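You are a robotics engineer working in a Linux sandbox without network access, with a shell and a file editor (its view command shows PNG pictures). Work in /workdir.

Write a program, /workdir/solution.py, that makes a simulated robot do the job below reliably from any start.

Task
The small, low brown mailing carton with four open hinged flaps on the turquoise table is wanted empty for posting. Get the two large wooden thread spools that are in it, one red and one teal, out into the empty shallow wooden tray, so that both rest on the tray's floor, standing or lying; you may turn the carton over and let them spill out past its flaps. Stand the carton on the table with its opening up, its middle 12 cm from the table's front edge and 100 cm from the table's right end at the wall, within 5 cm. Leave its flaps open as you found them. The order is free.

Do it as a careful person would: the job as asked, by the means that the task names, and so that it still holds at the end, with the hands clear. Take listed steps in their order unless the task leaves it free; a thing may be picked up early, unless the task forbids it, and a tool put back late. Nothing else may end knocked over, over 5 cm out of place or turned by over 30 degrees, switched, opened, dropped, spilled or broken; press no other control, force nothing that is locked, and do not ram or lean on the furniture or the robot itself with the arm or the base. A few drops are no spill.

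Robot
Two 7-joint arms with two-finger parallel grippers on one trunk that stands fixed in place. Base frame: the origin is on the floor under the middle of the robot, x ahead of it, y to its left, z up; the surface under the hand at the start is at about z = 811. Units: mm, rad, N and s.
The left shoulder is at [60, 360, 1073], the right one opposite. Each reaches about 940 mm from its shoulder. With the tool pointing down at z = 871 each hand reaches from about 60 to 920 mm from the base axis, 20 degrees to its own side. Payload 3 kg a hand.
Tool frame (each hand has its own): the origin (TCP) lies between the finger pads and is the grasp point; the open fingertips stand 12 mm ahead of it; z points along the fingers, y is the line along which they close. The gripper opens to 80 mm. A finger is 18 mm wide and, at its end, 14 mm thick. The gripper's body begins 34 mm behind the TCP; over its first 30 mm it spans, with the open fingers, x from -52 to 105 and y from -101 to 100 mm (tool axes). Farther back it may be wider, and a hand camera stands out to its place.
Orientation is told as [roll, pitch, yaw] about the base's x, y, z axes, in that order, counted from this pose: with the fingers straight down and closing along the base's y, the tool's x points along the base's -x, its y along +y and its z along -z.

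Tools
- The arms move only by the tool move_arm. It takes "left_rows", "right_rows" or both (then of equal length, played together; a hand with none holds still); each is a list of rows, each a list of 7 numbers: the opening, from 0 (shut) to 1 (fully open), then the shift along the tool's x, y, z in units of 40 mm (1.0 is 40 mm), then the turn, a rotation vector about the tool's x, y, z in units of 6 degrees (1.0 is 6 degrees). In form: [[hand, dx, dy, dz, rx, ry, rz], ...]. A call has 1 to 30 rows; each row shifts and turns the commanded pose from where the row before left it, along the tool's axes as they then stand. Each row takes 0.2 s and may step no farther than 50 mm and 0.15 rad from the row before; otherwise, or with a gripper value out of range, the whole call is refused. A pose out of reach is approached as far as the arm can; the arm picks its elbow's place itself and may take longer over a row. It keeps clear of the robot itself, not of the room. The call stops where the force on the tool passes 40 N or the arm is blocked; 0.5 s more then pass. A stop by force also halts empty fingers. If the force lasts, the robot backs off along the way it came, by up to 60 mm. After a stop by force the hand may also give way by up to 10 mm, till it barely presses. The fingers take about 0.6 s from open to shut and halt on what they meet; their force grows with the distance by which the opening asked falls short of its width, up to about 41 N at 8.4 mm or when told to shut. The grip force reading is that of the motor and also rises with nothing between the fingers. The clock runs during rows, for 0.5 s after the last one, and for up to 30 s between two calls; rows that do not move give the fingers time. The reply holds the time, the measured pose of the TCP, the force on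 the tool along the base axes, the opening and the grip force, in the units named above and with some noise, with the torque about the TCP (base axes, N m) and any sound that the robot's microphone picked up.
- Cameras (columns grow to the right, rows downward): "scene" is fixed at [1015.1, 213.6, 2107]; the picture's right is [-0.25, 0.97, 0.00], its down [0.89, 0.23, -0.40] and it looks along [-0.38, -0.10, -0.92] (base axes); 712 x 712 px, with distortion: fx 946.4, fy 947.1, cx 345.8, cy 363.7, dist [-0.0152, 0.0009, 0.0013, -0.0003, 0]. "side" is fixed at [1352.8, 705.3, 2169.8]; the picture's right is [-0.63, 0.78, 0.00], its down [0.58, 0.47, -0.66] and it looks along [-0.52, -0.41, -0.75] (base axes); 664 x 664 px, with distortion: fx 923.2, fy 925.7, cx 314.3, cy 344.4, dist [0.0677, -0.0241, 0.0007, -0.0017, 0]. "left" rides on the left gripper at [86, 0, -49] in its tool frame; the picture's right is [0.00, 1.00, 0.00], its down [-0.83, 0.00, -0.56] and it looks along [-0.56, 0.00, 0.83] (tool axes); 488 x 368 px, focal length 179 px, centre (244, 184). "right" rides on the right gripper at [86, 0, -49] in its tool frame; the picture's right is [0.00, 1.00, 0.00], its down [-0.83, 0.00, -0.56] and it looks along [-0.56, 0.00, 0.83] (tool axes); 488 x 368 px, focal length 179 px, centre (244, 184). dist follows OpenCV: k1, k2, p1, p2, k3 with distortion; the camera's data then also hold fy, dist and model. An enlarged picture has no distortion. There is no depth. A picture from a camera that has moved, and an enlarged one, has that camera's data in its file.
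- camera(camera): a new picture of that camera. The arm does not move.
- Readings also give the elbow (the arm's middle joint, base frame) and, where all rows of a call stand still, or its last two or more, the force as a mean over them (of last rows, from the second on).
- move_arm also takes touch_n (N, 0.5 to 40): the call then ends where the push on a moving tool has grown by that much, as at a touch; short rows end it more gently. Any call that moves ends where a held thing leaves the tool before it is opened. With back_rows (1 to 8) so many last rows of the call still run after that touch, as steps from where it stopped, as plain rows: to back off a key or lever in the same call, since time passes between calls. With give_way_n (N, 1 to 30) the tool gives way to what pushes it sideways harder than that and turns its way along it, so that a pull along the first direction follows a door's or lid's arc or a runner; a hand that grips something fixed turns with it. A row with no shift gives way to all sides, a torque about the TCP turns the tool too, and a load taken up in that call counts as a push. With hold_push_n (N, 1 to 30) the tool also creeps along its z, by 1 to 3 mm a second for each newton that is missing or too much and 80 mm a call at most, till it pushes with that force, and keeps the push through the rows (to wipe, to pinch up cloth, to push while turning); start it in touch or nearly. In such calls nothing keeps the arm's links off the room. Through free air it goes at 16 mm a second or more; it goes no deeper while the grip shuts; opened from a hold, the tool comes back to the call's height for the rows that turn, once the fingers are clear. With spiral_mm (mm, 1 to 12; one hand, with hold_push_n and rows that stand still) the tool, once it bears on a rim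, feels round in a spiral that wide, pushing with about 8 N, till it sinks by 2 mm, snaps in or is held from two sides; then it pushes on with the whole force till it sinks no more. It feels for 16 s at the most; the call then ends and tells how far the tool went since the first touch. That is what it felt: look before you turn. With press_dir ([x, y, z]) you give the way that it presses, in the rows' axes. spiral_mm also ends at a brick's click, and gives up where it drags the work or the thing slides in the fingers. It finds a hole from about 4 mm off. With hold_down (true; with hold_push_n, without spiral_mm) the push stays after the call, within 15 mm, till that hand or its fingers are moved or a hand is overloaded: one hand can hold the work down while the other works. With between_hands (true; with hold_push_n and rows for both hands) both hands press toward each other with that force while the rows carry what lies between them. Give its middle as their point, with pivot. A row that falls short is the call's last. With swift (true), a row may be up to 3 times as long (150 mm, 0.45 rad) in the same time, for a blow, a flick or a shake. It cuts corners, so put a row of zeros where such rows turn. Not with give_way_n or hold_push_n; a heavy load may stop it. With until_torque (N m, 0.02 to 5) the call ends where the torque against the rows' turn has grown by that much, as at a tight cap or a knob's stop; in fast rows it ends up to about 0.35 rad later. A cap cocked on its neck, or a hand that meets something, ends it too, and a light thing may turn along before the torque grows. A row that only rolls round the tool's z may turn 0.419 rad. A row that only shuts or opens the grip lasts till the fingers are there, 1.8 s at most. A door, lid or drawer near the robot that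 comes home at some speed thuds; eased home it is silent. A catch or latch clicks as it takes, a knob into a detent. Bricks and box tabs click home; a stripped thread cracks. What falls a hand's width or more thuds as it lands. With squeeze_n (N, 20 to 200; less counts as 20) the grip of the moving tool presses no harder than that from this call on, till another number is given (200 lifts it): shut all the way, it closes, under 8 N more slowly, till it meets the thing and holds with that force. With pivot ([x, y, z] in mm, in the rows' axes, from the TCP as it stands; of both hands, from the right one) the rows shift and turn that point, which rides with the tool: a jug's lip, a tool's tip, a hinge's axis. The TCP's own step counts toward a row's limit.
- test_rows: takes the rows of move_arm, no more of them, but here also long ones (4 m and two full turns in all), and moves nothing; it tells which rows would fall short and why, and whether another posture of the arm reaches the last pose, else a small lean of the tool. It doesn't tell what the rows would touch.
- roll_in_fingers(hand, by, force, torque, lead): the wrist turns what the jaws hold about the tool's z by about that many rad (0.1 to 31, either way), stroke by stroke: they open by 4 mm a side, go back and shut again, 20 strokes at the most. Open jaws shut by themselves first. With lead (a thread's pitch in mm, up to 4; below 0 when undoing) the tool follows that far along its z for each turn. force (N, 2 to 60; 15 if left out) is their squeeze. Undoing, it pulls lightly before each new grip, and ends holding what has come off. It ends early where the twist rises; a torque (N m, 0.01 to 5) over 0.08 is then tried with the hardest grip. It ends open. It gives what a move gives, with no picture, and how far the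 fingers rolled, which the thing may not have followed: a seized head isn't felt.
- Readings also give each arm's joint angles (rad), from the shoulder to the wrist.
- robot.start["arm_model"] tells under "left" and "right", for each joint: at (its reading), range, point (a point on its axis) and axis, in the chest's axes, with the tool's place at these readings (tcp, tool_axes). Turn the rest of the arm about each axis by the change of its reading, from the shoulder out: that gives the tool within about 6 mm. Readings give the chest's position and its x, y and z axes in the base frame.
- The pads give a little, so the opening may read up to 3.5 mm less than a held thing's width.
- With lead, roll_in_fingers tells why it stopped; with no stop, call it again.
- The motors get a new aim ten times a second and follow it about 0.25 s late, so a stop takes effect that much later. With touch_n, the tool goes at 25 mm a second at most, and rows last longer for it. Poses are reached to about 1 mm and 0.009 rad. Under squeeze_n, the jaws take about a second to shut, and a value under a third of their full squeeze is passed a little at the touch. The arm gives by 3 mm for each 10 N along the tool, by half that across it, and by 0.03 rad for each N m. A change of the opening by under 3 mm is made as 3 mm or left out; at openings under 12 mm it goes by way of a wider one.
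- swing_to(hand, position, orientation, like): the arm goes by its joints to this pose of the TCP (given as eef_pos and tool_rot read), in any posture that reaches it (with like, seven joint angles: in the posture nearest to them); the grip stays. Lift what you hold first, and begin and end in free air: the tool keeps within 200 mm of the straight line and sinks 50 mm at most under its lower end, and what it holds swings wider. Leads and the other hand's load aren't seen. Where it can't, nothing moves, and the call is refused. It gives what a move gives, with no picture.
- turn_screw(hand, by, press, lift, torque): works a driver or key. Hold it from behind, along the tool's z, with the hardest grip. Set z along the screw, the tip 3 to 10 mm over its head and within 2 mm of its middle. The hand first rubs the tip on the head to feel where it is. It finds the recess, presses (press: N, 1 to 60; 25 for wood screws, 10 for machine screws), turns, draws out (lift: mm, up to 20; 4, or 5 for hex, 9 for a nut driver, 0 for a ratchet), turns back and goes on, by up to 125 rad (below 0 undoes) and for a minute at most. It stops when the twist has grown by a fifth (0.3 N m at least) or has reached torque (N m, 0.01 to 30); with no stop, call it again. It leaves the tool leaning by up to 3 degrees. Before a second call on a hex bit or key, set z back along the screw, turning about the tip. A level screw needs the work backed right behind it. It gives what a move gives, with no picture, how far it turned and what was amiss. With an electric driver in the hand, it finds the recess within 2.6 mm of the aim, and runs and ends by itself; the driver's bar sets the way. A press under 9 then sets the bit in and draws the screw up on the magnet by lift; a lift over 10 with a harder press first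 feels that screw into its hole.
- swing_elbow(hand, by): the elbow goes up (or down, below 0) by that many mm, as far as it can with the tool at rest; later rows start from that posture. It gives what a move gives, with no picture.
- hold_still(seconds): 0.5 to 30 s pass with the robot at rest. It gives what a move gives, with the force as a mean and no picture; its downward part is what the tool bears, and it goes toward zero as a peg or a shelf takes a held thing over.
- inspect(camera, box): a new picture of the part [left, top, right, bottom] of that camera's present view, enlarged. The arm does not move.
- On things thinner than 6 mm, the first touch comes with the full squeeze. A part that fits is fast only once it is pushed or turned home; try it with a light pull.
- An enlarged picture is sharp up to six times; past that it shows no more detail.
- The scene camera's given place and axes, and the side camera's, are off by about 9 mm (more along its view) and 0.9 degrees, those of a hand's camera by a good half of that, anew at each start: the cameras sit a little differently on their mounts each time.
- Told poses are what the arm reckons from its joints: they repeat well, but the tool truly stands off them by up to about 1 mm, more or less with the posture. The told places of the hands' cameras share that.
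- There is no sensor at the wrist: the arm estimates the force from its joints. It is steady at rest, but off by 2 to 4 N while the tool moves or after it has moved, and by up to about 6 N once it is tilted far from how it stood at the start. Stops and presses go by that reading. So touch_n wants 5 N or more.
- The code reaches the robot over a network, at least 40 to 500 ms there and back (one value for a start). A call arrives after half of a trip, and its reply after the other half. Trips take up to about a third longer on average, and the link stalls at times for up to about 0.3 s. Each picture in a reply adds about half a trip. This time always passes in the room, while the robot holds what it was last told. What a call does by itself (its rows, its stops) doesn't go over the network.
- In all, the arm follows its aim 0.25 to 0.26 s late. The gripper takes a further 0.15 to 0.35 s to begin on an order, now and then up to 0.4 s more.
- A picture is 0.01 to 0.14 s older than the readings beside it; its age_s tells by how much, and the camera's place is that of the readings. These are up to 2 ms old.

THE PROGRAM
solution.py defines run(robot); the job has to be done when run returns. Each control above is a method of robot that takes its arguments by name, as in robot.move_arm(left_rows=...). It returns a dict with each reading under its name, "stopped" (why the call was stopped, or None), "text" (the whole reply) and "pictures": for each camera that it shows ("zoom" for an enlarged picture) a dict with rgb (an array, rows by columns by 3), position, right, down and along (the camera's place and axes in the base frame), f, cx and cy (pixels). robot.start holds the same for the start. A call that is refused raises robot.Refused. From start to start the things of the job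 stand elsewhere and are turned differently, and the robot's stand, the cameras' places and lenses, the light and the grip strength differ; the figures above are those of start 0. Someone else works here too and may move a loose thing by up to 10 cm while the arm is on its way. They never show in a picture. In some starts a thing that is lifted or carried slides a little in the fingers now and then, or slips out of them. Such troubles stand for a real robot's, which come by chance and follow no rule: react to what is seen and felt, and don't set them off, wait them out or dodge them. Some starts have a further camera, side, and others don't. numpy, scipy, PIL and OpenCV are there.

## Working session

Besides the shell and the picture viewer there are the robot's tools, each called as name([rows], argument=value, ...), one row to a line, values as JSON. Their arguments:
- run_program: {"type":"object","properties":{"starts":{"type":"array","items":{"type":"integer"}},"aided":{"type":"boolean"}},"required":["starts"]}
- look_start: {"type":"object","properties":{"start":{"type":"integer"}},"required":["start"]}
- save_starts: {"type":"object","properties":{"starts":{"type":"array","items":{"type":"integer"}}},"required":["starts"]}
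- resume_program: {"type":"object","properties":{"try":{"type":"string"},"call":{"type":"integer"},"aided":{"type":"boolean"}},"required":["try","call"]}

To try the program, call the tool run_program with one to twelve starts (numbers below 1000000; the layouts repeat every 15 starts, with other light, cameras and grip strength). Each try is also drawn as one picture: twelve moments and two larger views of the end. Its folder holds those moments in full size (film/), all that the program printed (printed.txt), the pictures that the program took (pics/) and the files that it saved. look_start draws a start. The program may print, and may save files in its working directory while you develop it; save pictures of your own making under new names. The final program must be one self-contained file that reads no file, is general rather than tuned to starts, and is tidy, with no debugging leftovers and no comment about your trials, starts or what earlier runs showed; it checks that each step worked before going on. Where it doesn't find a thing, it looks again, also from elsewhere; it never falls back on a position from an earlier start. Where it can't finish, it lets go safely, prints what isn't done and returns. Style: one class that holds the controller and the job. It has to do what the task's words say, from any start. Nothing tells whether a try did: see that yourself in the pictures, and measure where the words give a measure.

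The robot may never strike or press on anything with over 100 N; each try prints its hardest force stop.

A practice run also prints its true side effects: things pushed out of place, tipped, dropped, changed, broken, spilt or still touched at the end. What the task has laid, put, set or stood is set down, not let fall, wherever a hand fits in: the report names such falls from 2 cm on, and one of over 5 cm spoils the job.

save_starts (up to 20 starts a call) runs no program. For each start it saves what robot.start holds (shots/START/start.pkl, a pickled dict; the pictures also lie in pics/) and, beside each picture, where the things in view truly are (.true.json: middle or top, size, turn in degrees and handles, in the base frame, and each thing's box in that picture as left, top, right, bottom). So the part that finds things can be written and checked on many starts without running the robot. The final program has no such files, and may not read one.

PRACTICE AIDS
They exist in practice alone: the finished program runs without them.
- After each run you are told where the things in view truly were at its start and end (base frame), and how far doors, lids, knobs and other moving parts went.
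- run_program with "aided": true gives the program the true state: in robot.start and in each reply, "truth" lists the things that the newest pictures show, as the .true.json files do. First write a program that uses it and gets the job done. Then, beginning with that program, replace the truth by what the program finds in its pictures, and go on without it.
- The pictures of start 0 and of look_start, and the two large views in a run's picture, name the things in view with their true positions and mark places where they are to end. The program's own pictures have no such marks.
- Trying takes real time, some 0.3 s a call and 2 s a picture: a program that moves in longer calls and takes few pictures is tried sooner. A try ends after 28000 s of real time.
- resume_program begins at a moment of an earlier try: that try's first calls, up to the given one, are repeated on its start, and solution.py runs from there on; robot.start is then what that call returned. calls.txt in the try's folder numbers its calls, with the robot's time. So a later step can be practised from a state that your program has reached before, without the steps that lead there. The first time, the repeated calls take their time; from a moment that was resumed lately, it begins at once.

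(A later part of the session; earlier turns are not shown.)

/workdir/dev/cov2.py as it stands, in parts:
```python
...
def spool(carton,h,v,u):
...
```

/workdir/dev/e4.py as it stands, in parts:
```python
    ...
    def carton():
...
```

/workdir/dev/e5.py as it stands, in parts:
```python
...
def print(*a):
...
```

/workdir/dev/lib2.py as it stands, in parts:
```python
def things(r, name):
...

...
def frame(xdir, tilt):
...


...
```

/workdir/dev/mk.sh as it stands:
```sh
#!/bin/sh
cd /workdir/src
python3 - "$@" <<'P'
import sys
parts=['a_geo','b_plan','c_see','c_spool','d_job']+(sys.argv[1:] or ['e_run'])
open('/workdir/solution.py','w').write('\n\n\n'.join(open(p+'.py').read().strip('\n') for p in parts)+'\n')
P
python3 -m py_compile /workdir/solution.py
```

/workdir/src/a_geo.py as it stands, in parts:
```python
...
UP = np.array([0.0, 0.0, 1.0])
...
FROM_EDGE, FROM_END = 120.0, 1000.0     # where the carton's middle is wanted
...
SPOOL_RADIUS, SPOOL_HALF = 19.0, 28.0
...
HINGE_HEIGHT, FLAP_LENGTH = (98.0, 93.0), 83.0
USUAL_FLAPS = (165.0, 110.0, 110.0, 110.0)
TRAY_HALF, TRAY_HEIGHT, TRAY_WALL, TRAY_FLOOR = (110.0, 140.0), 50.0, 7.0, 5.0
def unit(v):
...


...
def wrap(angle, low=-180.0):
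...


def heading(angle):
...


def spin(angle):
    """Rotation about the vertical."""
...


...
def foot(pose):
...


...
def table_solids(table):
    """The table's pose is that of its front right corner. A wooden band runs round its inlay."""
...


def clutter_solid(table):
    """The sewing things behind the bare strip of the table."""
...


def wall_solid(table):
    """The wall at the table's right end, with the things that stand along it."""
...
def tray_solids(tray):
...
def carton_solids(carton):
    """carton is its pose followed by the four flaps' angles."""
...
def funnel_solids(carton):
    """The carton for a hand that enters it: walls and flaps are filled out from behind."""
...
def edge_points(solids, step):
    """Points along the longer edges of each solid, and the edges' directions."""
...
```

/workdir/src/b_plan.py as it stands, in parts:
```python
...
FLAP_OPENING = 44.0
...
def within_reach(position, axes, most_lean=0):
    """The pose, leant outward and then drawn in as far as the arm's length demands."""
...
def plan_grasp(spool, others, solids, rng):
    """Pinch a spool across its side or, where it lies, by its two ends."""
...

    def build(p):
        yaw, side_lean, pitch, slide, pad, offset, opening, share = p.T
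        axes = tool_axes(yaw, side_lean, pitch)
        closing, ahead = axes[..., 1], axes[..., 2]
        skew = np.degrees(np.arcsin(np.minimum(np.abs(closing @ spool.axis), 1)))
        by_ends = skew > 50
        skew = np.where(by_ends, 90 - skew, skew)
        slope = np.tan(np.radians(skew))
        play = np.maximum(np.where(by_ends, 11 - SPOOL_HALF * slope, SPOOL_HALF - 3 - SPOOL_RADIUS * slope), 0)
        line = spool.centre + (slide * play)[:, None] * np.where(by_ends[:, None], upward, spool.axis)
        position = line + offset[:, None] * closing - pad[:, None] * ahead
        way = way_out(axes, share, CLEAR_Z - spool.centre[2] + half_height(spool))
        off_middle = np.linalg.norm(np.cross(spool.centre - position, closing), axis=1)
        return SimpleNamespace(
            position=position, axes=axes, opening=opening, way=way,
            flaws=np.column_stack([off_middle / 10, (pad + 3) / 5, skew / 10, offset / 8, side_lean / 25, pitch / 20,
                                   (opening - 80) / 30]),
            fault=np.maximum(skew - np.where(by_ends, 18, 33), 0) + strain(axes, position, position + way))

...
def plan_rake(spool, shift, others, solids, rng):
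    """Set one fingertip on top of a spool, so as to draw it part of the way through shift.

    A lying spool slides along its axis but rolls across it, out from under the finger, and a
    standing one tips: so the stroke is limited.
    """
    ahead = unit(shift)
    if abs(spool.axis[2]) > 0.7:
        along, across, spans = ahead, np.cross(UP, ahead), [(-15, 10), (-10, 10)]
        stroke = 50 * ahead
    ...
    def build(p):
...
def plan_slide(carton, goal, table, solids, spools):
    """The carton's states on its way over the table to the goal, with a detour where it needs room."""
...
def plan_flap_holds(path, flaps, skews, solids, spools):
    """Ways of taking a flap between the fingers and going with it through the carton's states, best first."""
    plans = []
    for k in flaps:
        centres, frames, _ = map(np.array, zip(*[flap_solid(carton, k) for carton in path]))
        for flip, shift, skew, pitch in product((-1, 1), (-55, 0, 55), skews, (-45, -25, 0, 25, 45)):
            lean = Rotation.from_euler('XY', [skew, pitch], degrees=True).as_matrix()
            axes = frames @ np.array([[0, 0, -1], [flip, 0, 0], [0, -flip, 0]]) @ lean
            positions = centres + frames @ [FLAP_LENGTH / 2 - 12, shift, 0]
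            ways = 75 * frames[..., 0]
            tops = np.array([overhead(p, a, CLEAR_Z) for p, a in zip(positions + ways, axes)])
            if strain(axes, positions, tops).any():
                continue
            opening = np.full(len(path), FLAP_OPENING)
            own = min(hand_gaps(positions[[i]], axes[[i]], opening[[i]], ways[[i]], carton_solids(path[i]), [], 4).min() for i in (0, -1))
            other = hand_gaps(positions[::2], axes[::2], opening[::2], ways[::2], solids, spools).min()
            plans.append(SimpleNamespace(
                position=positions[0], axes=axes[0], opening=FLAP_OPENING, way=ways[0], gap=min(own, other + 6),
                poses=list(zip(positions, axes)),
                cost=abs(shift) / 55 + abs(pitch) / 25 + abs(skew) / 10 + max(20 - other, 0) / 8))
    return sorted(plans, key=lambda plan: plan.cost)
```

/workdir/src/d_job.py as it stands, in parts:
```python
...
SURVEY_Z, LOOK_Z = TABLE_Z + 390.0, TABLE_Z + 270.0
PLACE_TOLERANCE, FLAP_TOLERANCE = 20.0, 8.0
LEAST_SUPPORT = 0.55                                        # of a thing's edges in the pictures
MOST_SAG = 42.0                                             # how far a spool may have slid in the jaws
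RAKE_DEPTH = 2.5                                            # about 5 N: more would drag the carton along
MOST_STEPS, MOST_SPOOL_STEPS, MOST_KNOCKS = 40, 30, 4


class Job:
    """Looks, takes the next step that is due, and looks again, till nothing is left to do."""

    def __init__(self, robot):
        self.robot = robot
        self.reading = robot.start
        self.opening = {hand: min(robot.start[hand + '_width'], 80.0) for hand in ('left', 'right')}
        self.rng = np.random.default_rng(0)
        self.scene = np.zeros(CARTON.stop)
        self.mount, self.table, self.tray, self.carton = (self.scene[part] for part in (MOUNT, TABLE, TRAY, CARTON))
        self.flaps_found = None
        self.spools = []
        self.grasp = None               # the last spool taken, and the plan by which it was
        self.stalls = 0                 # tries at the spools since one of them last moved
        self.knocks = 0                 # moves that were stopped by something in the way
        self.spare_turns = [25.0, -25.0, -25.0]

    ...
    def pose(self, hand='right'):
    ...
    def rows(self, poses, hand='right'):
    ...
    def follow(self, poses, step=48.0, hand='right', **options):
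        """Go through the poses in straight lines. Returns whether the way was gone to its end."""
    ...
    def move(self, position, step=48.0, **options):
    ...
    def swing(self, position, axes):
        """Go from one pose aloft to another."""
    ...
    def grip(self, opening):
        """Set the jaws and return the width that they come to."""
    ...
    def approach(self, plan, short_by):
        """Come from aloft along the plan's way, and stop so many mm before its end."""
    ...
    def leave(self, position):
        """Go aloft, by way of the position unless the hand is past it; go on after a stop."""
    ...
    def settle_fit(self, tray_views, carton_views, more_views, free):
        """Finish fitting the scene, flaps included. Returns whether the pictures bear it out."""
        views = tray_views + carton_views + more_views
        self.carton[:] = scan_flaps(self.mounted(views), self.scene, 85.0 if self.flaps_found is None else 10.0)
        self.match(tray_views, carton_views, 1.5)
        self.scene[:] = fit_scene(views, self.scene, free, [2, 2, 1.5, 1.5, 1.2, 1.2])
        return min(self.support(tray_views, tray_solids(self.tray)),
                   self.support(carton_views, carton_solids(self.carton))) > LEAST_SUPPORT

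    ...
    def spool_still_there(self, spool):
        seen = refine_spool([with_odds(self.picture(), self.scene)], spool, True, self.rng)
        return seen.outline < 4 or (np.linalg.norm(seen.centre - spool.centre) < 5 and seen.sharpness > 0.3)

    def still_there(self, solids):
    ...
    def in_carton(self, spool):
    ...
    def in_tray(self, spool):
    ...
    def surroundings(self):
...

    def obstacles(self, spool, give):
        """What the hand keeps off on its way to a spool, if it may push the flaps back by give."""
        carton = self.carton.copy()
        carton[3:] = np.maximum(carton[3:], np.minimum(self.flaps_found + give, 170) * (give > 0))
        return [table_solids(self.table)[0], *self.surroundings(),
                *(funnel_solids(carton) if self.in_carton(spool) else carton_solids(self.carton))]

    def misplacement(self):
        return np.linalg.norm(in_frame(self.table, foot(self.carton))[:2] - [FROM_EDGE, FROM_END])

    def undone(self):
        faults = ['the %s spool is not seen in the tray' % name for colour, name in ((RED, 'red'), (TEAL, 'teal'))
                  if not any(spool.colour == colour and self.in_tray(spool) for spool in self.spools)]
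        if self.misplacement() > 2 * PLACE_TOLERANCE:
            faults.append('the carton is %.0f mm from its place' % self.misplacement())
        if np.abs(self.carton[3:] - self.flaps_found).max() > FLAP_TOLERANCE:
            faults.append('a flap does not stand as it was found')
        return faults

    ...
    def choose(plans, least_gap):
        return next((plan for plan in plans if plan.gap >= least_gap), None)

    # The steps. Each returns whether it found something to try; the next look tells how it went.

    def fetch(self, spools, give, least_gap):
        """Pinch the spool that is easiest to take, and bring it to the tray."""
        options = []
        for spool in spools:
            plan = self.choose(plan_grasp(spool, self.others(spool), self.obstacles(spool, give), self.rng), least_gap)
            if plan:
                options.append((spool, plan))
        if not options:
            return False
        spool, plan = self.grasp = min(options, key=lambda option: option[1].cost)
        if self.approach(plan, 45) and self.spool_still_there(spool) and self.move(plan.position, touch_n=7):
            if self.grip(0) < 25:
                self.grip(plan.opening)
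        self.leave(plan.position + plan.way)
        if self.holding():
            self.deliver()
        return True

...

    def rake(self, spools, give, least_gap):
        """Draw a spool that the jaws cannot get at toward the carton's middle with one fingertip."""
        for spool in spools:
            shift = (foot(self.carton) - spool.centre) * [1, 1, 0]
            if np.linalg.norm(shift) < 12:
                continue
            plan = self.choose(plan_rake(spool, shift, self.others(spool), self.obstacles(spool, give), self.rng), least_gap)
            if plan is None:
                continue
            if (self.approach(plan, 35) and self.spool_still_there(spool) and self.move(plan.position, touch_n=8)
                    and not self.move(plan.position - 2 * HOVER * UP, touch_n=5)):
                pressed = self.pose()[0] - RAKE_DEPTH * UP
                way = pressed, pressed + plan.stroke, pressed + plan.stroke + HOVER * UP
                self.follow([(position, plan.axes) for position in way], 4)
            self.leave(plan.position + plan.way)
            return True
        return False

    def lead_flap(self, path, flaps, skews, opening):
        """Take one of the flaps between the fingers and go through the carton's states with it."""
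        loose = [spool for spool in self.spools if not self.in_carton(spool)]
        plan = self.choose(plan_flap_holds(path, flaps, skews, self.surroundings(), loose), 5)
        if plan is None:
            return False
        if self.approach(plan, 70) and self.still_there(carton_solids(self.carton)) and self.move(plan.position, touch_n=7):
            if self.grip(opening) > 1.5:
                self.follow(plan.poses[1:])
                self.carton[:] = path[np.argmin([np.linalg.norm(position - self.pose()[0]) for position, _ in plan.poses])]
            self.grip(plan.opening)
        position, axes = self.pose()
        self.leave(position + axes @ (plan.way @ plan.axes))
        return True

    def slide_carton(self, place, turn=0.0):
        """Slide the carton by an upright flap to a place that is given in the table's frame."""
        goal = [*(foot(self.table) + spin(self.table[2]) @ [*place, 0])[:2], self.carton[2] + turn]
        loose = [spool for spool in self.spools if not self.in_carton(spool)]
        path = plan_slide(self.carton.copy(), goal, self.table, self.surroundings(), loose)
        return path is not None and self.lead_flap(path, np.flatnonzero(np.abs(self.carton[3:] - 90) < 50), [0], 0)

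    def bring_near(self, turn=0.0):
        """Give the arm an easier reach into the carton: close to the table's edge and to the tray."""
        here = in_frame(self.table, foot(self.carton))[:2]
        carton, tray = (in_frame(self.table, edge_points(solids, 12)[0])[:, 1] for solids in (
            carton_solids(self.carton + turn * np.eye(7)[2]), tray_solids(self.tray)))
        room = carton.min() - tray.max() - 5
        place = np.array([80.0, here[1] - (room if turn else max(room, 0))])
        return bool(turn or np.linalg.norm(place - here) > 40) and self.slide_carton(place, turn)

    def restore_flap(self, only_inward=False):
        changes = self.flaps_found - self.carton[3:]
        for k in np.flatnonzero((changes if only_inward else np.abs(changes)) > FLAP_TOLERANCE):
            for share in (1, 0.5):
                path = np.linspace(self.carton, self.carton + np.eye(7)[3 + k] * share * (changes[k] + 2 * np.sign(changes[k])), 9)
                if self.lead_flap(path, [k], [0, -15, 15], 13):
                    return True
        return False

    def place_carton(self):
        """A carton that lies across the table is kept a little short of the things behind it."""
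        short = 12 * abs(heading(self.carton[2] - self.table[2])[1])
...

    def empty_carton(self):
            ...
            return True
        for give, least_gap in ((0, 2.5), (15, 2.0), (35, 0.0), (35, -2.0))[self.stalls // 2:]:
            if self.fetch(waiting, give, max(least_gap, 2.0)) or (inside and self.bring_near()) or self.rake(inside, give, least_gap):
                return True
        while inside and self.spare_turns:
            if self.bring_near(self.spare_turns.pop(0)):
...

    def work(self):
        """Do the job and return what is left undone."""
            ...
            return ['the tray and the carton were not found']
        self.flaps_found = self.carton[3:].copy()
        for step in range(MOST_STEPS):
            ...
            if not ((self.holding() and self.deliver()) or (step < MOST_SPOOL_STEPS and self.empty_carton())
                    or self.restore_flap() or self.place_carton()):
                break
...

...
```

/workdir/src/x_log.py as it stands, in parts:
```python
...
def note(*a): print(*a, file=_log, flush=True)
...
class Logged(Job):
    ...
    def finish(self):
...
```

```bash
cd /workdir && python3 - <<'E'
p='src/b_plan.py'
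s=open(p).read()
old=s[s.index('    """Set one fingertip on top'):s.index("    def build(p):\n        yaw, side_lean, pitch, finger")]
new='''    """Set one fingertip on a spool's highest part, so as to draw it part of the way through shift.

    A lying spool slides along its axis but rolls across it, out from under the finger, and any
    other tips: so the stroke is limited.
    """
    ahead, upright, level = unit(shift), spool.axis[2], np.hypot(*spool.axis[:2])
    top = (spool.centre + SPOOL_HALF * np.tanh(5 * upright) * spool.axis
           + SPOOL_RADIUS * np.tanh(5 * level) * unit(UP - upright * spool.axis))
    if abs(upright) > 0.15:
        along, across, stroke = ahead, np.cross(UP, ahead), 50 * ahead
        spans = [(-15, 10), (-10, 10)] if level < 0.15 else [(-3, 4), (-3, 3)]
    else:
        along, across = (v * (1 if v @ ahead > 0 else -1) for v in (spool.axis, unit(np.cross(UP, spool.axis))))
        spans = [(-18, 22), (-8, 6)]
        stroke = (shift @ along * along + 2 * shift @ across * across) * [1, 1, 0]
        stroke *= min(1, 40 / max(stroke @ across, 1), 70 / np.linalg.norm(stroke))

'''
s=s.replace(old,new)
s=s.replace("opening = np.full(len(path), FLAP_OPENING)","opening = np.full(len(path), FLAP_OPENING + 0.7 * abs(skew))")
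s=s.replace("""position=positions[0], axes=axes[0], opening=FLAP_OPENING, way=ways[0], gap=min(own, other + 6),
                poses=list(zip(positions, axes)),
""","""position=positions[0], axes=axes[0], opening=opening[0], way=ways[0], gap=min(own, other + 6),
                poses=list(zip(positions, axes)), loose_opening=13 + 20 * np.tan(np.radians(abs(skew))),
""")
open(p,'w').write(s)
p='src/d_job.py'
s=open(p).read()
s=s.replace("RAKE_DEPTH = 2.5                                            # about 5 N: more","RAKE_DEPTH = 2.0                                            # about 4 N: more")
s=s.replace("seen.outline < 4 or","seen.outline < 10 or")
s=s.replace("def lead_flap(self, path, flaps, skews, opening):","def lead_flap(self, path, flaps, firmly):")
s=s.replace("""        plan = self.choose(plan_flap_holds(path, flaps, skews,""","""        skews = [0] if firmly else [0, -15, 15, -30, 30, -42, 42]
        plan = self.choose(plan_flap_holds(path, flaps, skews,""")
s=s.replace("if self.grip(opening) > 1.5:","if self.grip(0 if firmly else plan.loose_opening) > 1.5:")
s=s.replace("np.flatnonzero(np.abs(self.carton[3:] - 90) < 50), [0], 0)","np.flatnonzero(np.abs(self.carton[3:] - 90) < 50), firmly=True)")
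s=s.replace("self.lead_flap(path, [k], [0, -15, 15], 13)","self.lead_flap(path, [k], firmly=False)")
open(p,'w').write(s)
E
cat > dev/t10.py <<'E'
exec(open('/workdir/dev/core.py').read())
import time
for name, T, head in (('4', (890, 0), 180), ('5', (890, -50), 89), ('1', (840, -100), 268)):
    table = np.array([T[0] - 350, T[1] - 700, 0.]); tray = np.array([T[0] - 225, T[1] - 170, 0.])
    solids = [clutter_solid(table), wall_solid(table), *tray_solids(tray)]
    for x, y in ((120, 860), (80, 830 if head == 180 else 800), (60, 830 if head == 180 else 800)):
        out = []
        for k in range(4):
            row = ''
            for a in ((140, 100) if k == 0 else (85, 122, 135, 150, 168)):
                c = np.array([table[0] + x, table[1] + y, head, *USUAL_FLAPS]); c[3 + k] = a
                ch = USUAL_FLAPS[k] - a; r = '--'
                for share in (1, .5):
                    path = np.linspace(c, c + np.eye(7)[3 + k] * share * (ch + 2 * np.sign(ch)), 9)
                    p = Job.choose(plan_flap_holds(path, [k], [0, -15, 15, -30, 30, -42, 42], solids, []), 5)
                    if p: r = '%s%d' % ('F' if share == 1 else 'h', round((p.opening - 44) / 10.5)); break
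                row += r + ' '
            out.append(row)
        print(name, x, y, '| '.join(out), flush=True)
E
time python3 dev/t10.py
```

```text
4 120 860 F0 F0 | F0 F0 F0 F0 F0 | -- -- -- -- -- | h1 -- -- -- -- 
4 80 830 F0 F0 | F0 F0 F0 F0 F0 | h3 -- -- -- -- | F1 F2 -- -- -- 
4 60 830 F0 F0 | F0 F0 F0 F0 F0 | h2 -- -- -- -- | F1 F2 -- -- -- 
5 120 860 -- -- | F0 F0 F0 F0 F0 | F0 F0 F0 F0 F1 | -- -- -- -- -- 
5 80 800 -- -- | F0 F0 F0 F0 F0 | F0 F0 F0 F0 F0 | -- -- -- -- -- 
5 60 800 -- h3 | F0 F0 F0 F0 F0 | F0 F0 F0 F0 F0 | h3 -- -- -- -- 
1 120 860 F1 F1 | -- -- -- -- -- | F0 F1 h3 -- -- | F0 F0 F0 F0 F0 
1 80 800 F0 F0 | -- -- -- -- -- | F0 F0 F1 h2 -- | F0 F0 F0 F0 F0 
1 60 800 F0 F0 | h3 -- -- -- -- | F0 F0 F1 h2 -- | F0 F0 F0 F0 F0 
real	1m44.555s
user	1m43.493s
sys	0m0.085s
```

```bash
cd /workdir && cat dev/cov3.py
```

```text
import sys
sys.argv, args = sys.argv[:1], sys.argv[1:]
exec(open('/workdir/dev/cov.py').read().split("if __name__")[0])
SWIVELS = eval(args[1])
rng = np.random.default_rng(0)
table, tray, carton = world(int(args[0][0]), 'h' in args[0])
print('layout', args, 'rows v=+max,0,-max; columns u=-max,-65,0,65,max', flush=True)
for name, h in (('stand', None), ('across', 0.), ('along', 90.)):
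    ax = UP if h is None else heading(h); ext = np.array([SPOOL_HALF * abs(ax[i]) + SPOOL_RADIUS * np.sqrt(1 - ax[i] ** 2) for i in range(3)])
    lim = np.array([81, 116]) - ext[:2]; rows = []
    for v in (lim[0] - 1, 0, 1 - lim[0]):
        row = ''
        for u in (1 - lim[1], -65, 0, 65, lim[1] - 1):
            s = SimpleNamespace(centre=foot(carton) + spin(carton[2]) @ [v, u, 4 + ext[2]], axis=spin(carton[2]) @ ax)
            shift = spin(carton[2]) @ [-v, -u, 0.]
            if best(plan_grasp(s, [], solids(table, tray, carton), rng)) >= 2.5: row += 'P'
            elif np.linalg.norm(shift) < 5: row += 'X'
            elif best(plan_rake(s, shift, [], solids(table, tray, carton), rng)) >= 2.5: row += 'r'
            elif best(plan_rake(s, shift, [], solids(table, tray, carton, 15), rng)) >= 2: row += 'f'
            elif best(plan_rake(s, shift, [], solids(table, tray, carton, 35), rng)) >= 0: row += 'F'
            else: row += 'X'
        rows.append(row)
    print('%7s' % name, *rows, flush=True)
```

```bash
cd /workdir && sed -n '1,/if __name__/p' dev/cov.py
```

```text
import sys,time
for f in ('a_geo','b_plan'): exec(open('/workdir/src/%s.py'%f).read())
LAY={0:((840,-50),(602,88,-181)),1:((840,-100),(604,3,-92)),2:((890,-50),(640,136,-180)),3:((790,-50),(550,124,-182)),5:((890,-50),(643,137,89)),8:((890,-100),(660,60,-180))}
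def world(n,handy=False):
    T,c=LAY[n]; table=np.array([T[0]-350,T[1]-700,0.]); tray=np.array([T[0]-225,T[1]-170,0.]); carton=np.array([*c,*USUAL_FLAPS],float)
    if handy: carton[:2]=table[0]+80,min(carton[1],tray[1]+145-(edge_points(carton_solids(carton),12)[0][:,1].min()-carton[1]))
    return table,tray,carton
def solids(table,tray,carton,give=0):
    c=carton.copy(); c[4:]+=give
    return [table_solids(table)[0],clutter_solid(table),wall_solid(table),*tray_solids(tray),*funnel_solids(c)]
def best(plans): return max([p.gap for p in plans[:3]],default=-99)
if __name__=='__main__':
```

```bash
cd /workdir && python3 - <<'E'
p='src/b_plan.py'
s=open(p).read()
s=s.replace("poses=list(zip(positions, axes)), loose_opening","path=path, poses=list(zip(positions, axes)), loose_opening")
open(p,'w').write(s)
p='src/d_job.py'
s=open(p).read()
s=s.replace("""MOST_STEPS, MOST_SPOOL_STEPS, MOST_KNOCKS = 40, 30, 4
""","""MOST_STEPS, MOST_SPOOL_STEPS, MOST_KNOCKS = 40, 30, 4

# Ever bolder ways to a spool: how far the hand may push back a flap that it can lead home again,
# how far any other flap, and how near it may come to things.
EFFORTS = [(0, 0, 2.5), (15, 5, 2.0), (35, 5, 1.0), (35, 22, 0.0), (35, 22, -2.0)]
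""")
old=s[s.index("    def obstacles(self, spool, give):"):s.index("    def misplacement(self):")]
new='''    def loose_spools(self):
        return [spool for spool in self.spools if not self.in_carton(spool)]

    def with_flap(self, k, angle):
        return np.where(np.arange(7) == 3 + k, angle, self.carton)

    def yielded(self, give, lasting_give):
        """The carton with its flaps pushed back as far as the hand may push them."""
        angles = np.minimum(self.flaps_found + lasting_give, WIDEST_FLAP)
        for k in range(4):
            for angle in np.minimum(self.flaps_found[k] + np.linspace(give, 0, 3, endpoint=False), WIDEST_FLAP):
                if angle > angles[k] and self.flap_return(self.with_flap(k, angle), k, 1):
                    angles[k] = angle
        return np.r_[self.carton[:3], np.maximum(self.carton[3:], angles * (give > 0))]

    def obstacles(self, spool, yielded):
        """What the hand keeps off on its way to a spool."""
        return [table_solids(self.table)[0], *self.surroundings(),
                *(funnel_solids(yielded) if self.in_carton(spool) else carton_solids(self.carton))]

'''
s=s.replace(old,new)
s=s.replace("def fetch(self, spools, give, least_gap)","def fetch(self, spools, yielded, least_gap)").replace("def rake(self, spools, give, least_gap)","def rake(self, spools, yielded, least_gap)").replace("self.obstacles(spool, give)","self.obstacles(spool, yielded)")
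s=s.replace("""        return next((plan for plan in plans if plan.gap >= least_gap), None)
""","""        return next((plan for plan in plans if plan.gap >= least_gap), None)

    def flap_hold(self, path, flaps, skews):
        return self.choose(plan_flap_holds(path, flaps, skews, self.surroundings(), self.loose_spools()), 5)

    def flap_return(self, carton, k, share):
        \"\"\"The plan for leading a flap that share of the way back to where it was found.\"\"\"
        change = self.flaps_found[k] - carton[3 + k]
        path = np.linspace(carton, carton + np.eye(7)[3 + k] * share * (change + 2 * np.sign(change)), 9)
        return self.flap_hold(path, [k], [0, -15, 15, -30, 30, -42, 42])
""")
old=s[s.index("    def lead_flap(self"):s.index("    def bring_near(self")]
new='''    def lead_flap(self, plan, firmly):
        """Take a flap between the fingers and go through the carton's planned states with it."""
        if plan is None:
            return False
        if self.approach(plan, 70) and self.still_there(carton_solids(self.carton)) and self.move(plan.position, touch_n=7):
            if self.grip(0 if firmly else plan.loose_opening) > 1.5:
                self.follow(plan.poses[1:])
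                self.carton[:] = plan.path[np.argmin([np.linalg.norm(position - self.pose()[0]) for position, _ in plan.poses])]
            self.grip(plan.opening)
        position, axes = self.pose()
        self.leave(position + axes @ (plan.way @ plan.axes))
        return True

    def slide_carton(self, place, turn=0.0):
        """Slide the carton by an upright flap to a place that is given in the table's frame."""
        goal = [*(foot(self.table) + spin(self.table[2]) @ [*place, 0])[:2], self.carton[2] + turn]
        path = plan_slide(self.carton.copy(), goal, self.table, self.surroundings(), self.loose_spools())
        upright = np.flatnonzero(np.abs(self.carton[3:] - 90) < 50)
        return path is not None and self.lead_flap(self.flap_hold(path, upright, [0]), firmly=True)

'''
s=s.replace(old,new)
old=s[s.index("        for k in np.flatnonzero((changes if only_inward"):s.index("    def place_carton(self")]
new='''        return any(self.lead_flap(self.flap_return(self.carton, k, share), firmly=False)
                   for k in np.flatnonzero((changes if only_inward else np.abs(changes)) > FLAP_TOLERANCE) for share in (1, 0.5))

'''
s=s.replace(old,new)
old=s[s.index("        for give, least_gap in ((0, 2.5)"):s.index("        while inside and self.spare_turns:")]
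new='''        for give, lasting_give, least_gap in EFFORTS[self.stalls // 2:]:
            yielded = self.yielded(give, lasting_give)
            if (self.fetch(waiting, yielded, max(least_gap, 2.0)) or (inside and self.bring_near())
                    or self.rake(inside, yielded, least_gap)):
                return True
'''
s=s.replace(old,new)
open(p,'w').write(s)
p='src/a_geo.py'
s=open(p).read()
s=s.replace("USUAL_FLAPS = (165.0, 110.0, 110.0, 110.0)","USUAL_FLAPS, WIDEST_FLAP = (165.0, 110.0, 110.0, 110.0), 170.0")
open(p,'w').write(s)
E
cat > dev/cov4.py <<'E'
exec(open('/workdir/dev/core.py').read())
LAY={0:((840,-50),(602,88,-181)),1:((840,-100),(604,3,-92)),2:((890,-50),(640,136,-180)),3:((790,-50),(550,124,-182)),4:((890,0),(660,160,180)),5:((890,-50),(643,137,89)),8:((890,-100),(660,60,-180))}
j = Job(SimpleNamespace(start=dict(left_width=80, right_width=80)))
T, c = LAY[int(sys.argv[1])]
j.table[:] = T[0]-350, T[1]-700, 0; j.tray[:] = T[0]-225, T[1]-170, 0; j.carton[:] = *c, *USUAL_FLAPS
carton = j.carton; j.flaps_found = carton[3:].copy()
carton[:2] = j.table[0]+80, min(carton[1], j.tray[1]+145-(edge_points(carton_solids(carton),12)[0][:,1].min()-carton[1]))
Y = [j.yielded(a, b) for a, b, _ in EFFORTS]
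print('layout', sys.argv[1], carton[:3], [y[3:].round().tolist() for y in Y], 'rows v=+max,0,-max; columns u=-max,-60,0,60,max', flush=True)
def best(plans): return max([p.gap for p in plans], default=-99)
for name, h in (('stand', None), ('across', 0.), ('along', 90.), ('diag', 45.)):
    ax = UP if h is None else heading(h); ext = np.array([SPOOL_HALF * abs(ax[i]) + SPOOL_RADIUS * np.sqrt(1 - ax[i] ** 2) for i in range(3)])
    lim = np.array([81, 116]) - ext[:2]; rows = []
    for v in (lim[0] - 1, 0, 1 - lim[0]):
        row = ''
        for u in (1 - lim[1], -60, 0, 60, lim[1] - 1):
            s = SimpleNamespace(centre=foot(carton) + spin(carton[2]) @ [v, u, 4 + ext[2]], axis=spin(carton[2]) @ ax, colour=0)
            shift = spin(carton[2]) @ [-v, -u, 0.]; r = 'X'
            for level, (y, e) in enumerate(zip(Y, EFFORTS)):
                o = j.obstacles(s, y)
                if level < 3 and best(plan_grasp(s, [], o, j.rng)) >= max(e[2], 2): r = 'PQR'[level]; break
                if np.linalg.norm(shift) > 12 and best(plan_rake(s, shift, [], o, j.rng)) >= e[2]: r = str(level); break
            row += r
        rows.append(row)
    print('%7s' % name, *rows, flush=True)
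E
export OMP_NUM_THREADS=1 OPENBLAS_NUM_THREADS=1; (timeout 560 python3 dev/cov4.py 4 > dev/c4.txt &  timeout 560 python3 dev/cov4.py 5 > dev/c5.txt; wait); cat dev/c4.txt dev/c5.txt
```

```text
layout 4 [620.  125.3 180. ] [[165.0, 110.0, 110.0, 110.0], [170.0, 125.0, 115.0, 125.0], [170.0, 145.0, 115.0, 122.0], [170.0, 145.0, 132.0, 132.0], [170.0, 145.0, 132.0, 132.0]] rows v=+max,0,-max; columns u=-max,-60,0,60,max
  stand 0PP01 1PPP1 23PP1
 across 00P00 00P00 13031
  along 00P00 00P01 41033
   diag 00000 10P02 42Q12
layout 5 [620.   42.2  89. ] [[165.0, 110.0, 110.0, 110.0], [170.0, 125.0, 125.0, 115.0], [170.0, 145.0, 145.0, 115.0], [170.0, 145.0, 145.0, 132.0], [170.0, 145.0, 145.0, 132.0]] rows v=+max,0,-max; columns u=-max,-60,0,60,max
  stand 00PP1 0PPP0 2RP00
 across 30P00 30P00 33P10
  along 11P00 00P00 21003
   diag 11P00 20P00 4RQ11
```

```bash
cd /workdir && cat > dev/t11.py <<'E'
exec(open('/workdir/dev/cov4.py').read().split("Y = [")[0])
far = int(np.argmax([heading(carton[2] + 90 * k)[0] for k in range(4)]))
carton[3 + far] = 132; c0 = carton.copy()
got = []
j.lead_flap = lambda plan, firmly: got.append(plan) or plan is not None
out = []
for turn in (-90, -70, -50, -35, 35, 50, 70, 90):
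    carton[:] = c0; got.clear()
    ok = j.bring_near(turn)
    r = 'nopath' if not got else 'nohold'
    if ok:
        carton[:] = got[-1].path[-1]
        r = 'F' if j.flap_return(carton, far, 1) else 'h' if j.flap_return(carton, far, .5) else '-'
        carton[3 + far] = 110; got.clear()
        r += '+back' if j.slide_carton([120 - 12 * abs(heading(c0[2])[1]), 1000], -turn) else '+stuck%d' % len(got)
    out.append('%d:%s' % (turn, r))
print(sys.argv[1], far, *out)
E
export OMP_NUM_THREADS=1 OPENBLAS_NUM_THREADS=1; for n in 4 5 1 0 8 3; do echo $n; done | xargs -P2 -n1 python3 dev/t11.py
```

```text
4 2 -90:nohold -70:nohold -50:F+back -35:-+back 35:-+back 50:nohold 70:nohold 90:nohold
5 3 -90:nopath -70:nohold -50:F+back -35:-+back 35:-+back 50:-+back 70:-+stuck1 90:nohold
1 1 -90:nohold -70:F+back -50:F+back -35:-+back 35:-+back 50:-+back 70:-+stuck1 90:nopath
0 2 -90:nohold -70:nohold -50:F+back -35:-+back 35:-+back 50:-+stuck1 70:nohold 90:nohold
8 2 -90:nohold -70:F+stuck1 -50:F+back -35:-+back 35:-+back 50:-+stuck1 70:nohold 90:nohold
3 2 -90:nohold -70:nohold -50:F+back -35:-+back 35:-+back 50:-+stuck1 70:nohold 90:nohold
```

```bash
cd /workdir && python3 - <<'E'
p='src/d_job.py'
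s=open(p).read()
s=s.replace("PLACE_TOLERANCE, FLAP_TOLERANCE = 20.0, 8.0","PLACE_TOLERANCE, TURN_TOLERANCE, FLAP_TOLERANCE = 20.0, 15.0, 8.0")
s=s.replace("        self.flaps_found = None\n","        self.found = None               # the carton's state before anything was touched\n")
s=s.replace("self.spare_turns = [25.0, -25.0, -25.0]","self.spare_turns = [-50.0, 25.0, -25.0, -50.0]")
s=s.replace("85.0 if self.flaps_found is None","85.0 if self.found is None")
s=s.replace("self.flaps_found = self.carton[3:].copy()","self.found = self.carton.copy()")
s=s.replace("self.flaps_found[k]","self.found[3 + k]").replace("self.flaps_found + lasting","self.found[3:] + lasting")
s=s.replace("""        if np.abs(self.carton[3:] - self.flaps_found).max() > FLAP_TOLERANCE:
""","""        if self.bent_flaps():
""")
s=s.replace("""    def undone(self):
""","""    def bent_flaps(self):
        return [k for k in range(4) if abs(self.carton[3 + k] - self.found[3 + k]) > FLAP_TOLERANCE]

    def undone(self):
""")
old=s[s.index("    def restore_flap(self"):s.index("    def work(self")]
new='''    def turn_carton(self):
        """What is out of the hand's reach on the carton's far side may be within it after a turn."""
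        while self.spare_turns:
            turn = wrap(self.found[2] + self.spare_turns.pop(0) - self.carton[2])
            if abs(turn) > TURN_TOLERANCE and self.bring_near(turn):
                self.stalls = 0
                return True
        return False

    def restore_flap(self, flaps):
        return any(self.lead_flap(self.flap_return(self.carton, k, share), firmly=False) for k in flaps for share in (1, 0.5))

    def restore_flaps(self):
        return self.bent_flaps() and (self.restore_flap(self.bent_flaps()) or self.turn_carton())

    def place_carton(self):
        """Slide it to its place, turned as it was found. Where it lies across the table, it is kept a
        little short of the things behind it."""
        turn = wrap(self.found[2] - self.carton[2])
        askew = abs(turn) > TURN_TOLERANCE
        short = 12 * abs(heading(self.found[2] - self.table[2])[1])
        for x, y in ((short, 0), (short + 3, 12), (short + 15, 25)):
            if askew or self.misplacement() > max(PLACE_TOLERANCE, np.hypot(x, y) + 6):
                if self.slide_carton([FROM_EDGE - x, FROM_END - y], turn):
                    return True
        return askew and self.bring_near(turn / 2)

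    def empty_carton(self):
        waiting = [spool for spool in self.spools if not self.in_tray(spool)]
        inside = [spool for spool in waiting if self.in_carton(spool)]
        if not waiting:
            return False
        if self.restore_flap(k for k in self.bent_flaps() if self.carton[3 + k] < self.found[3 + k]):
            return True
        for give, lasting_give, least_gap in EFFORTS[self.stalls // 2:]:
            yielded = self.yielded(give, lasting_give)
            if (self.fetch(waiting, yielded, max(least_gap, 2.0)) or (inside and self.bring_near())
                    or self.rake(inside, yielded, least_gap)):
                return True
        return inside and self.turn_carton()

'''
s=s.replace(old,new)
s=s.replace("or self.restore_flap() or self.place_carton()","or self.restore_flaps() or self.place_carton()")
open(p,'w').write(s)
E
grep -n flaps_found src/*.py; sed -i 's/j.flaps_found = carton\[3:\].copy()/j.found = carton.copy()/' dev/cov4.py
cat > src/x_t7.py <<'E'
MOST_STEPS, MOST_SPOOL_STEPS = 70, 60
class Stress(Logged):
    drops = 3
    def deliver(self):
        if not self.drops:
            return super().deliver()
        self.drops -= 1
        if not hasattr(self, 'dice'):
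            self.dice = np.random.default_rng(int(abs(self.robot.start['right_eef_pos'][0] * 1000 + self.mount[0] * 1e4)))
        r = self.dice
        corners = [foot(self.carton) + spin(self.carton[2]) @ [a * 58, b * 92, 0] for a in (-1, 1) for b in (-1, 1)]
        xy = sorted(corners, key=lambda c: -c[0])[r.integers(2)]
        axes = self.pose()[1]
        note('ACT drop', xy, 'x 0')
        self.swing(*within_reach(np.array([*xy[:2], 1060.0]), axes, 20))
        self.grip(80)
        self.follow([self.pose()] * 4)
        return True
def run(robot):
    j = Stress(robot)
    try:
        j.run()
    finally:
        j.finish()
E
dev/mk.sh x_log x_t7
```

```text
(no output)
```

run_program(starts=[49,50], aided=true)

```text
start 49: the program ran to its end; ended at 571 s after 224 calls; force stops 0; side effects: spool was dropped, not set down; spool was dropped, not set down; picture: runs/024_start49/film.png
truly, at the start (base frame, mm): large wooden thread spool middle [688.0, 160.0, 843.0], turned -90.0 degrees; wool tray top [665.0, -170.0, 816.0], turned -90.0 degrees; large wooden thread spool middle [632.0, 160.0, 843.0], turned -90.0 degrees; mailing carton middle [660.0, 160.0, 859.0], turned -90.0 degrees; turquoise table top top [890.0, 0.0, 811.0], turned -90.0 degrees; mailing carton left flap middle [660.0, 294.0, 943.0], turned to 110.0 degrees (shut 0.0, open 170.0); white carton front flap middle [875.0, -246.0, 1042.0], turned to 62.0 degrees (shut 0.0, open 170.0); mailing carton right flap middle [660.0, 25.0, 943.0], turned to 110.0 degrees (shut 0.0, open 170.0); wool tray middle [665.0, -170.0, 836.0], turned -90.0 degrees; mailing carton front flap middle [534.0, 160.0, 919.0], turned to 165.2 degrees (shut 0.0, open 170.0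); cream sewing machine start button middle [845.0, 482.0, 1011.0], slid to -0.0 (shut 0.0, open 4.0); white carton left flap middle [965.0, -157.0, 984.0], turned to -0.0 degrees (shut 0.0, open 170.0); cream sewing machine foot lifter middle [848.0, 515.0, 986.0], turned to 0.0 degrees (shut 0.0, open 55.0); cream sewing machine pattern dial middle [829.0, 242.0, 991.0], turned to 0.0 degrees (shut 0.0, open 90.0); mailing carton back flap middle [760.0, 160.0, 948.0], turned to 110.0 degrees (shut 0.0, open 170.0); small plastic thread spool middle [890.0, 325.0, 1072.0], turned -11.0 degrees
truly, at the end (base frame, mm): large wooden thread spool middle [705.0, -224.0, 834.0], turned -51.0 degrees; wool tray top [665.0, -170.0, 816.0], turned -90.0 degrees; large wooden thread spool middle [638.0, -173.0, 834.0], turned -69.0 degrees; mailing carton middle [657.0, 305.0, 859.0], turned -90.0 degrees; turquoise table top top [890.0, 0.0, 811.0], turned -90.0 degrees; white carton front flap middle [875.0, -246.0, 1042.0], turned to 62.0 degrees (shut 0.0, open 170.0); wool tray middle [665.0, -170.0, 836.0], turned -90.0 degrees; white carton left flap middle [965.0, -157.0, 984.0], turned to -0.0 degrees (shut 0.0, open 170.0); mailing carton right flap middle [657.0, 169.0, 943.0], turned to 111.2 degrees (shut 0.0, open 170.0); quilt block middle [848.0, -32.0, 813.0], turned -86.0 degrees; notions card middle [917.0, -246.0, 818.0], turned -90.0 degrees; white carton middle [967.0, -244.0, 899.0], turned -89.0 degrees; notions card middle [920.0, -328.0, 818.0], turned -90.0 degrees; rolled tape measure middle [825.0, -445.0, 820.0], turned -90.0 degrees; white carton right flap middle [970.0, -430.0, 1028.0], turned to 132.0 degrees (shut 0.0, open 170.0);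 quilt block middle [850.0, 90.0, 813.0], turned -90.0 degrees
truly, parts that move: mailing carton left flap turns from 0 (shut) to 170 (open) degrees: 110 at the start, 110 to 114.2 on the way, 114.2 at the end; white carton front flap turns from 0 (shut) to 170 (open) degrees: 62 at the start, 62 to 62 on the way, 62 at the end; mailing carton right flap turns from 0 (shut) to 170 (open) degrees: 110 at the start, 110 to 111.6 on the way, 111.2 at the end; mailing carton front flap turns from 0 (shut) to 170 (open) degrees: 165.2 at the start, 165.2 to 165.7 on the way, 165.7 at the end; cream sewing machine start button slides from 0 (shut) to 4 (open) mm: -0 at the start, -0 to -0 on the way, -0 at the end; white carton left flap turns from 0 (shut) to 170 (open) degrees: -0 at the start, -0 to -0 on the way, -0 at the end; cream sewing machine foot lifter turns from 0 (shut) to 55 (open) degrees: 0 at the start, 0 to 0 on the way, 0 at the end; cream sewing machine pattern dial turns from 0 (shut) to 90 (open) degrees: 0 at the start, 0 to 0 on the way, 0 at the end
Done.

start 50: the program ran to its end; ended at 1060 s after 388 calls; force stops 0; side effects: sewer length was changed; spool was dropped, not set down; spool was dropped, not set down; picture: runs/024_start50/film.png
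truly, at the start (base frame, mm): large wooden thread spool middle [642.0, 109.0, 843.0], turned 179.0 degrees; wool tray top [665.0, -220.0, 816.0], turned -90.0 degrees; large wooden thread spool middle [644.0, 165.0, 843.0], turned 179.0 degrees; mailing carton middle [643.0, 137.0, 859.0], turned 179.0 degrees; turquoise table top top [890.0, -50.0, 811.0], turned -90.0 degrees; mailing carton right flap middle [509.0, 140.0, 943.0], turned to 110.0 degrees (shut 0.0, open 170.0); mailing carton front flap middle [646.0, 263.0, 919.0], turned to 165.2 degrees (shut 0.0, open 170.0); mailing carton back flap middle [641.0, 37.0, 948.0], turned to 110.0 degrees (shut 0.0, open 170.0); white carton front flap middle [875.0, -296.0, 1042.0], turned to 62.0 degrees (shut 0.0, open 170.0); wool tray middle [665.0, -220.0, 836.0], turned -90.0 degrees; white carton left flap middle [965.0, -207.0, 984.0], turned to -0.0 degrees (shut 0.0, open 170.0); mailing carton left flap middle [777.0, 134.0, 943.0], turned to 110.0 degrees (shut 0.0, open 170.0); cream sewing machine pattern dial middle [829.0, 192.0, 991.0], turned to 0.0 degrees (shut 0.0, open 90.0); quilt block middle [848.0, -82.0, 813.0], turned -86.0 degrees; small plastic thread spool middle [890.0, 275.0, 1072.0], turned -11.0 degrees; cream sewing machine stitch length dial middle [829.0, 192.0, 916.0], turned to 90.0 degrees (shut 0.0, open 180.0)
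truly, at the end (base frame, mm): large wooden thread spool middle [672.0, -224.0, 834.0], turned -153.0 degrees; wool tray top [665.0, -220.0, 816.0], turned -90.0 degrees; large wooden thread spool middle [652.0, -142.0, 844.0], turned 12.0 degrees; mailing carton middle [647.0, 255.0, 859.0], turned 179.0 degrees; turquoise table top top [890.0, -50.0, 811.0], turned -90.0 degrees; white carton front flap middle [875.0, -296.0, 1042.0], turned to 62.0 degrees (shut 0.0, open 170.0); wool tray middle [665.0, -220.0, 836.0], turned -90.0 degrees; white carton left flap middle [965.0, -207.0, 984.0], turned to -0.0 degrees (shut 0.0, open 170.0); quilt block middle [848.0, -82.0, 813.0], turned -86.0 degrees; notions card middle [917.0, -296.0, 818.0], turned -90.0 degrees; white carton middle [967.0, -294.0, 899.0], turned -89.0 degrees; mailing carton back flap middle [645.0, 156.0, 949.0], turned to 108.6 degrees (shut 0.0, open 170.0); notions card middle [920.0, -378.0, 818.0], turned -90.0 degrees; rolled tape measure middle [825.0, -495.0, 820.0], turned -90.0 degrees; white carton right flap middle [970.0, -480.0, 1028.0], turned to 132.0 degrees (shut 0.0, open 170.0); quilt block middle [850.0, 40.0, 813.0], turned -90.0 degrees
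truly, parts that move: mailing carton right flap turns from 0 (shut) to 170 (open) degrees: 110 at the start, 109.2 to 113.8 on the way, 113.8 at the end; mailing carton front flap turns from 0 (shut) to 170 (open) degrees: 165.2 at the start, 163.3 to 169.6 on the way, 163.4 at the end; mailing carton back flap turns from 0 (shut) to 170 (open) degrees: 110 at the start, 108.4 to 110.1 on the way, 108.6 at the end; white carton front flap turns from 0 (shut) to 170 (open) degrees: 62 at the start, 62 to 62 on the way, 62 at the end; white carton left flap turns from 0 (shut) to 170 (open) degrees: -0 at the start, -0 to -0 on the way, -0 at the end; mailing carton left flap turns from 0 (shut) to 170 (open) degrees: 110 at the start, 108.3 to 133.5 on the way, 110 at the end; cream sewing machine pattern dial turns from 0 (shut) to 90 (open) degrees: 0 at the start, 0 to 0 on the way, 0 at the end; cream sewing machine stitch length dial turns from 0 (shut) to 180 (open) degrees: 90 at the start, 53.5 to 90 on the way, 53.5 at the end
Done.
```

```bash
cd /workdir; python3 dev/rep.py 024
```

```text
024_start49 grasp(7.1) drop(0) THUD grasp(7.0) drop(0) THUD flap(20.0) rake(3.8) grasp(4.9) drop(0) THUD grasp(3.9) MOVED grasp(6.7) set(13.9) rake(5.4) rake(1.4) grasp(6.2) set(13.6) flap(20.0) | sup 0.88 0.68 sperr 1.0 165 110 110 110/165 111 111 114 | END [] miss 1.5 t 570.9 pics 75
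024_start50 grasp(7.3) drop(0) THUD grasp(6.7) drop(0) THUD flap(20.0) rake(4.8) SHORT SHORT rake(4.0) SHORT SHORT rake(3.7) SHORT SHORT grasp(4.1) drop(0) THUD rake(4.8) rake(3.1) rake(5.4) grasp(5.1) set(13.8) rake(4.6) rake(4.0) grasp(7.2) set(14.1) flap(20.0) flap(12.0) flap(20.0) | sup 0.76 0.67 sperr 39.3 163 110 110 110/162 113 109 110 | END [] miss 10.1 t 1059.7 pics 140
```

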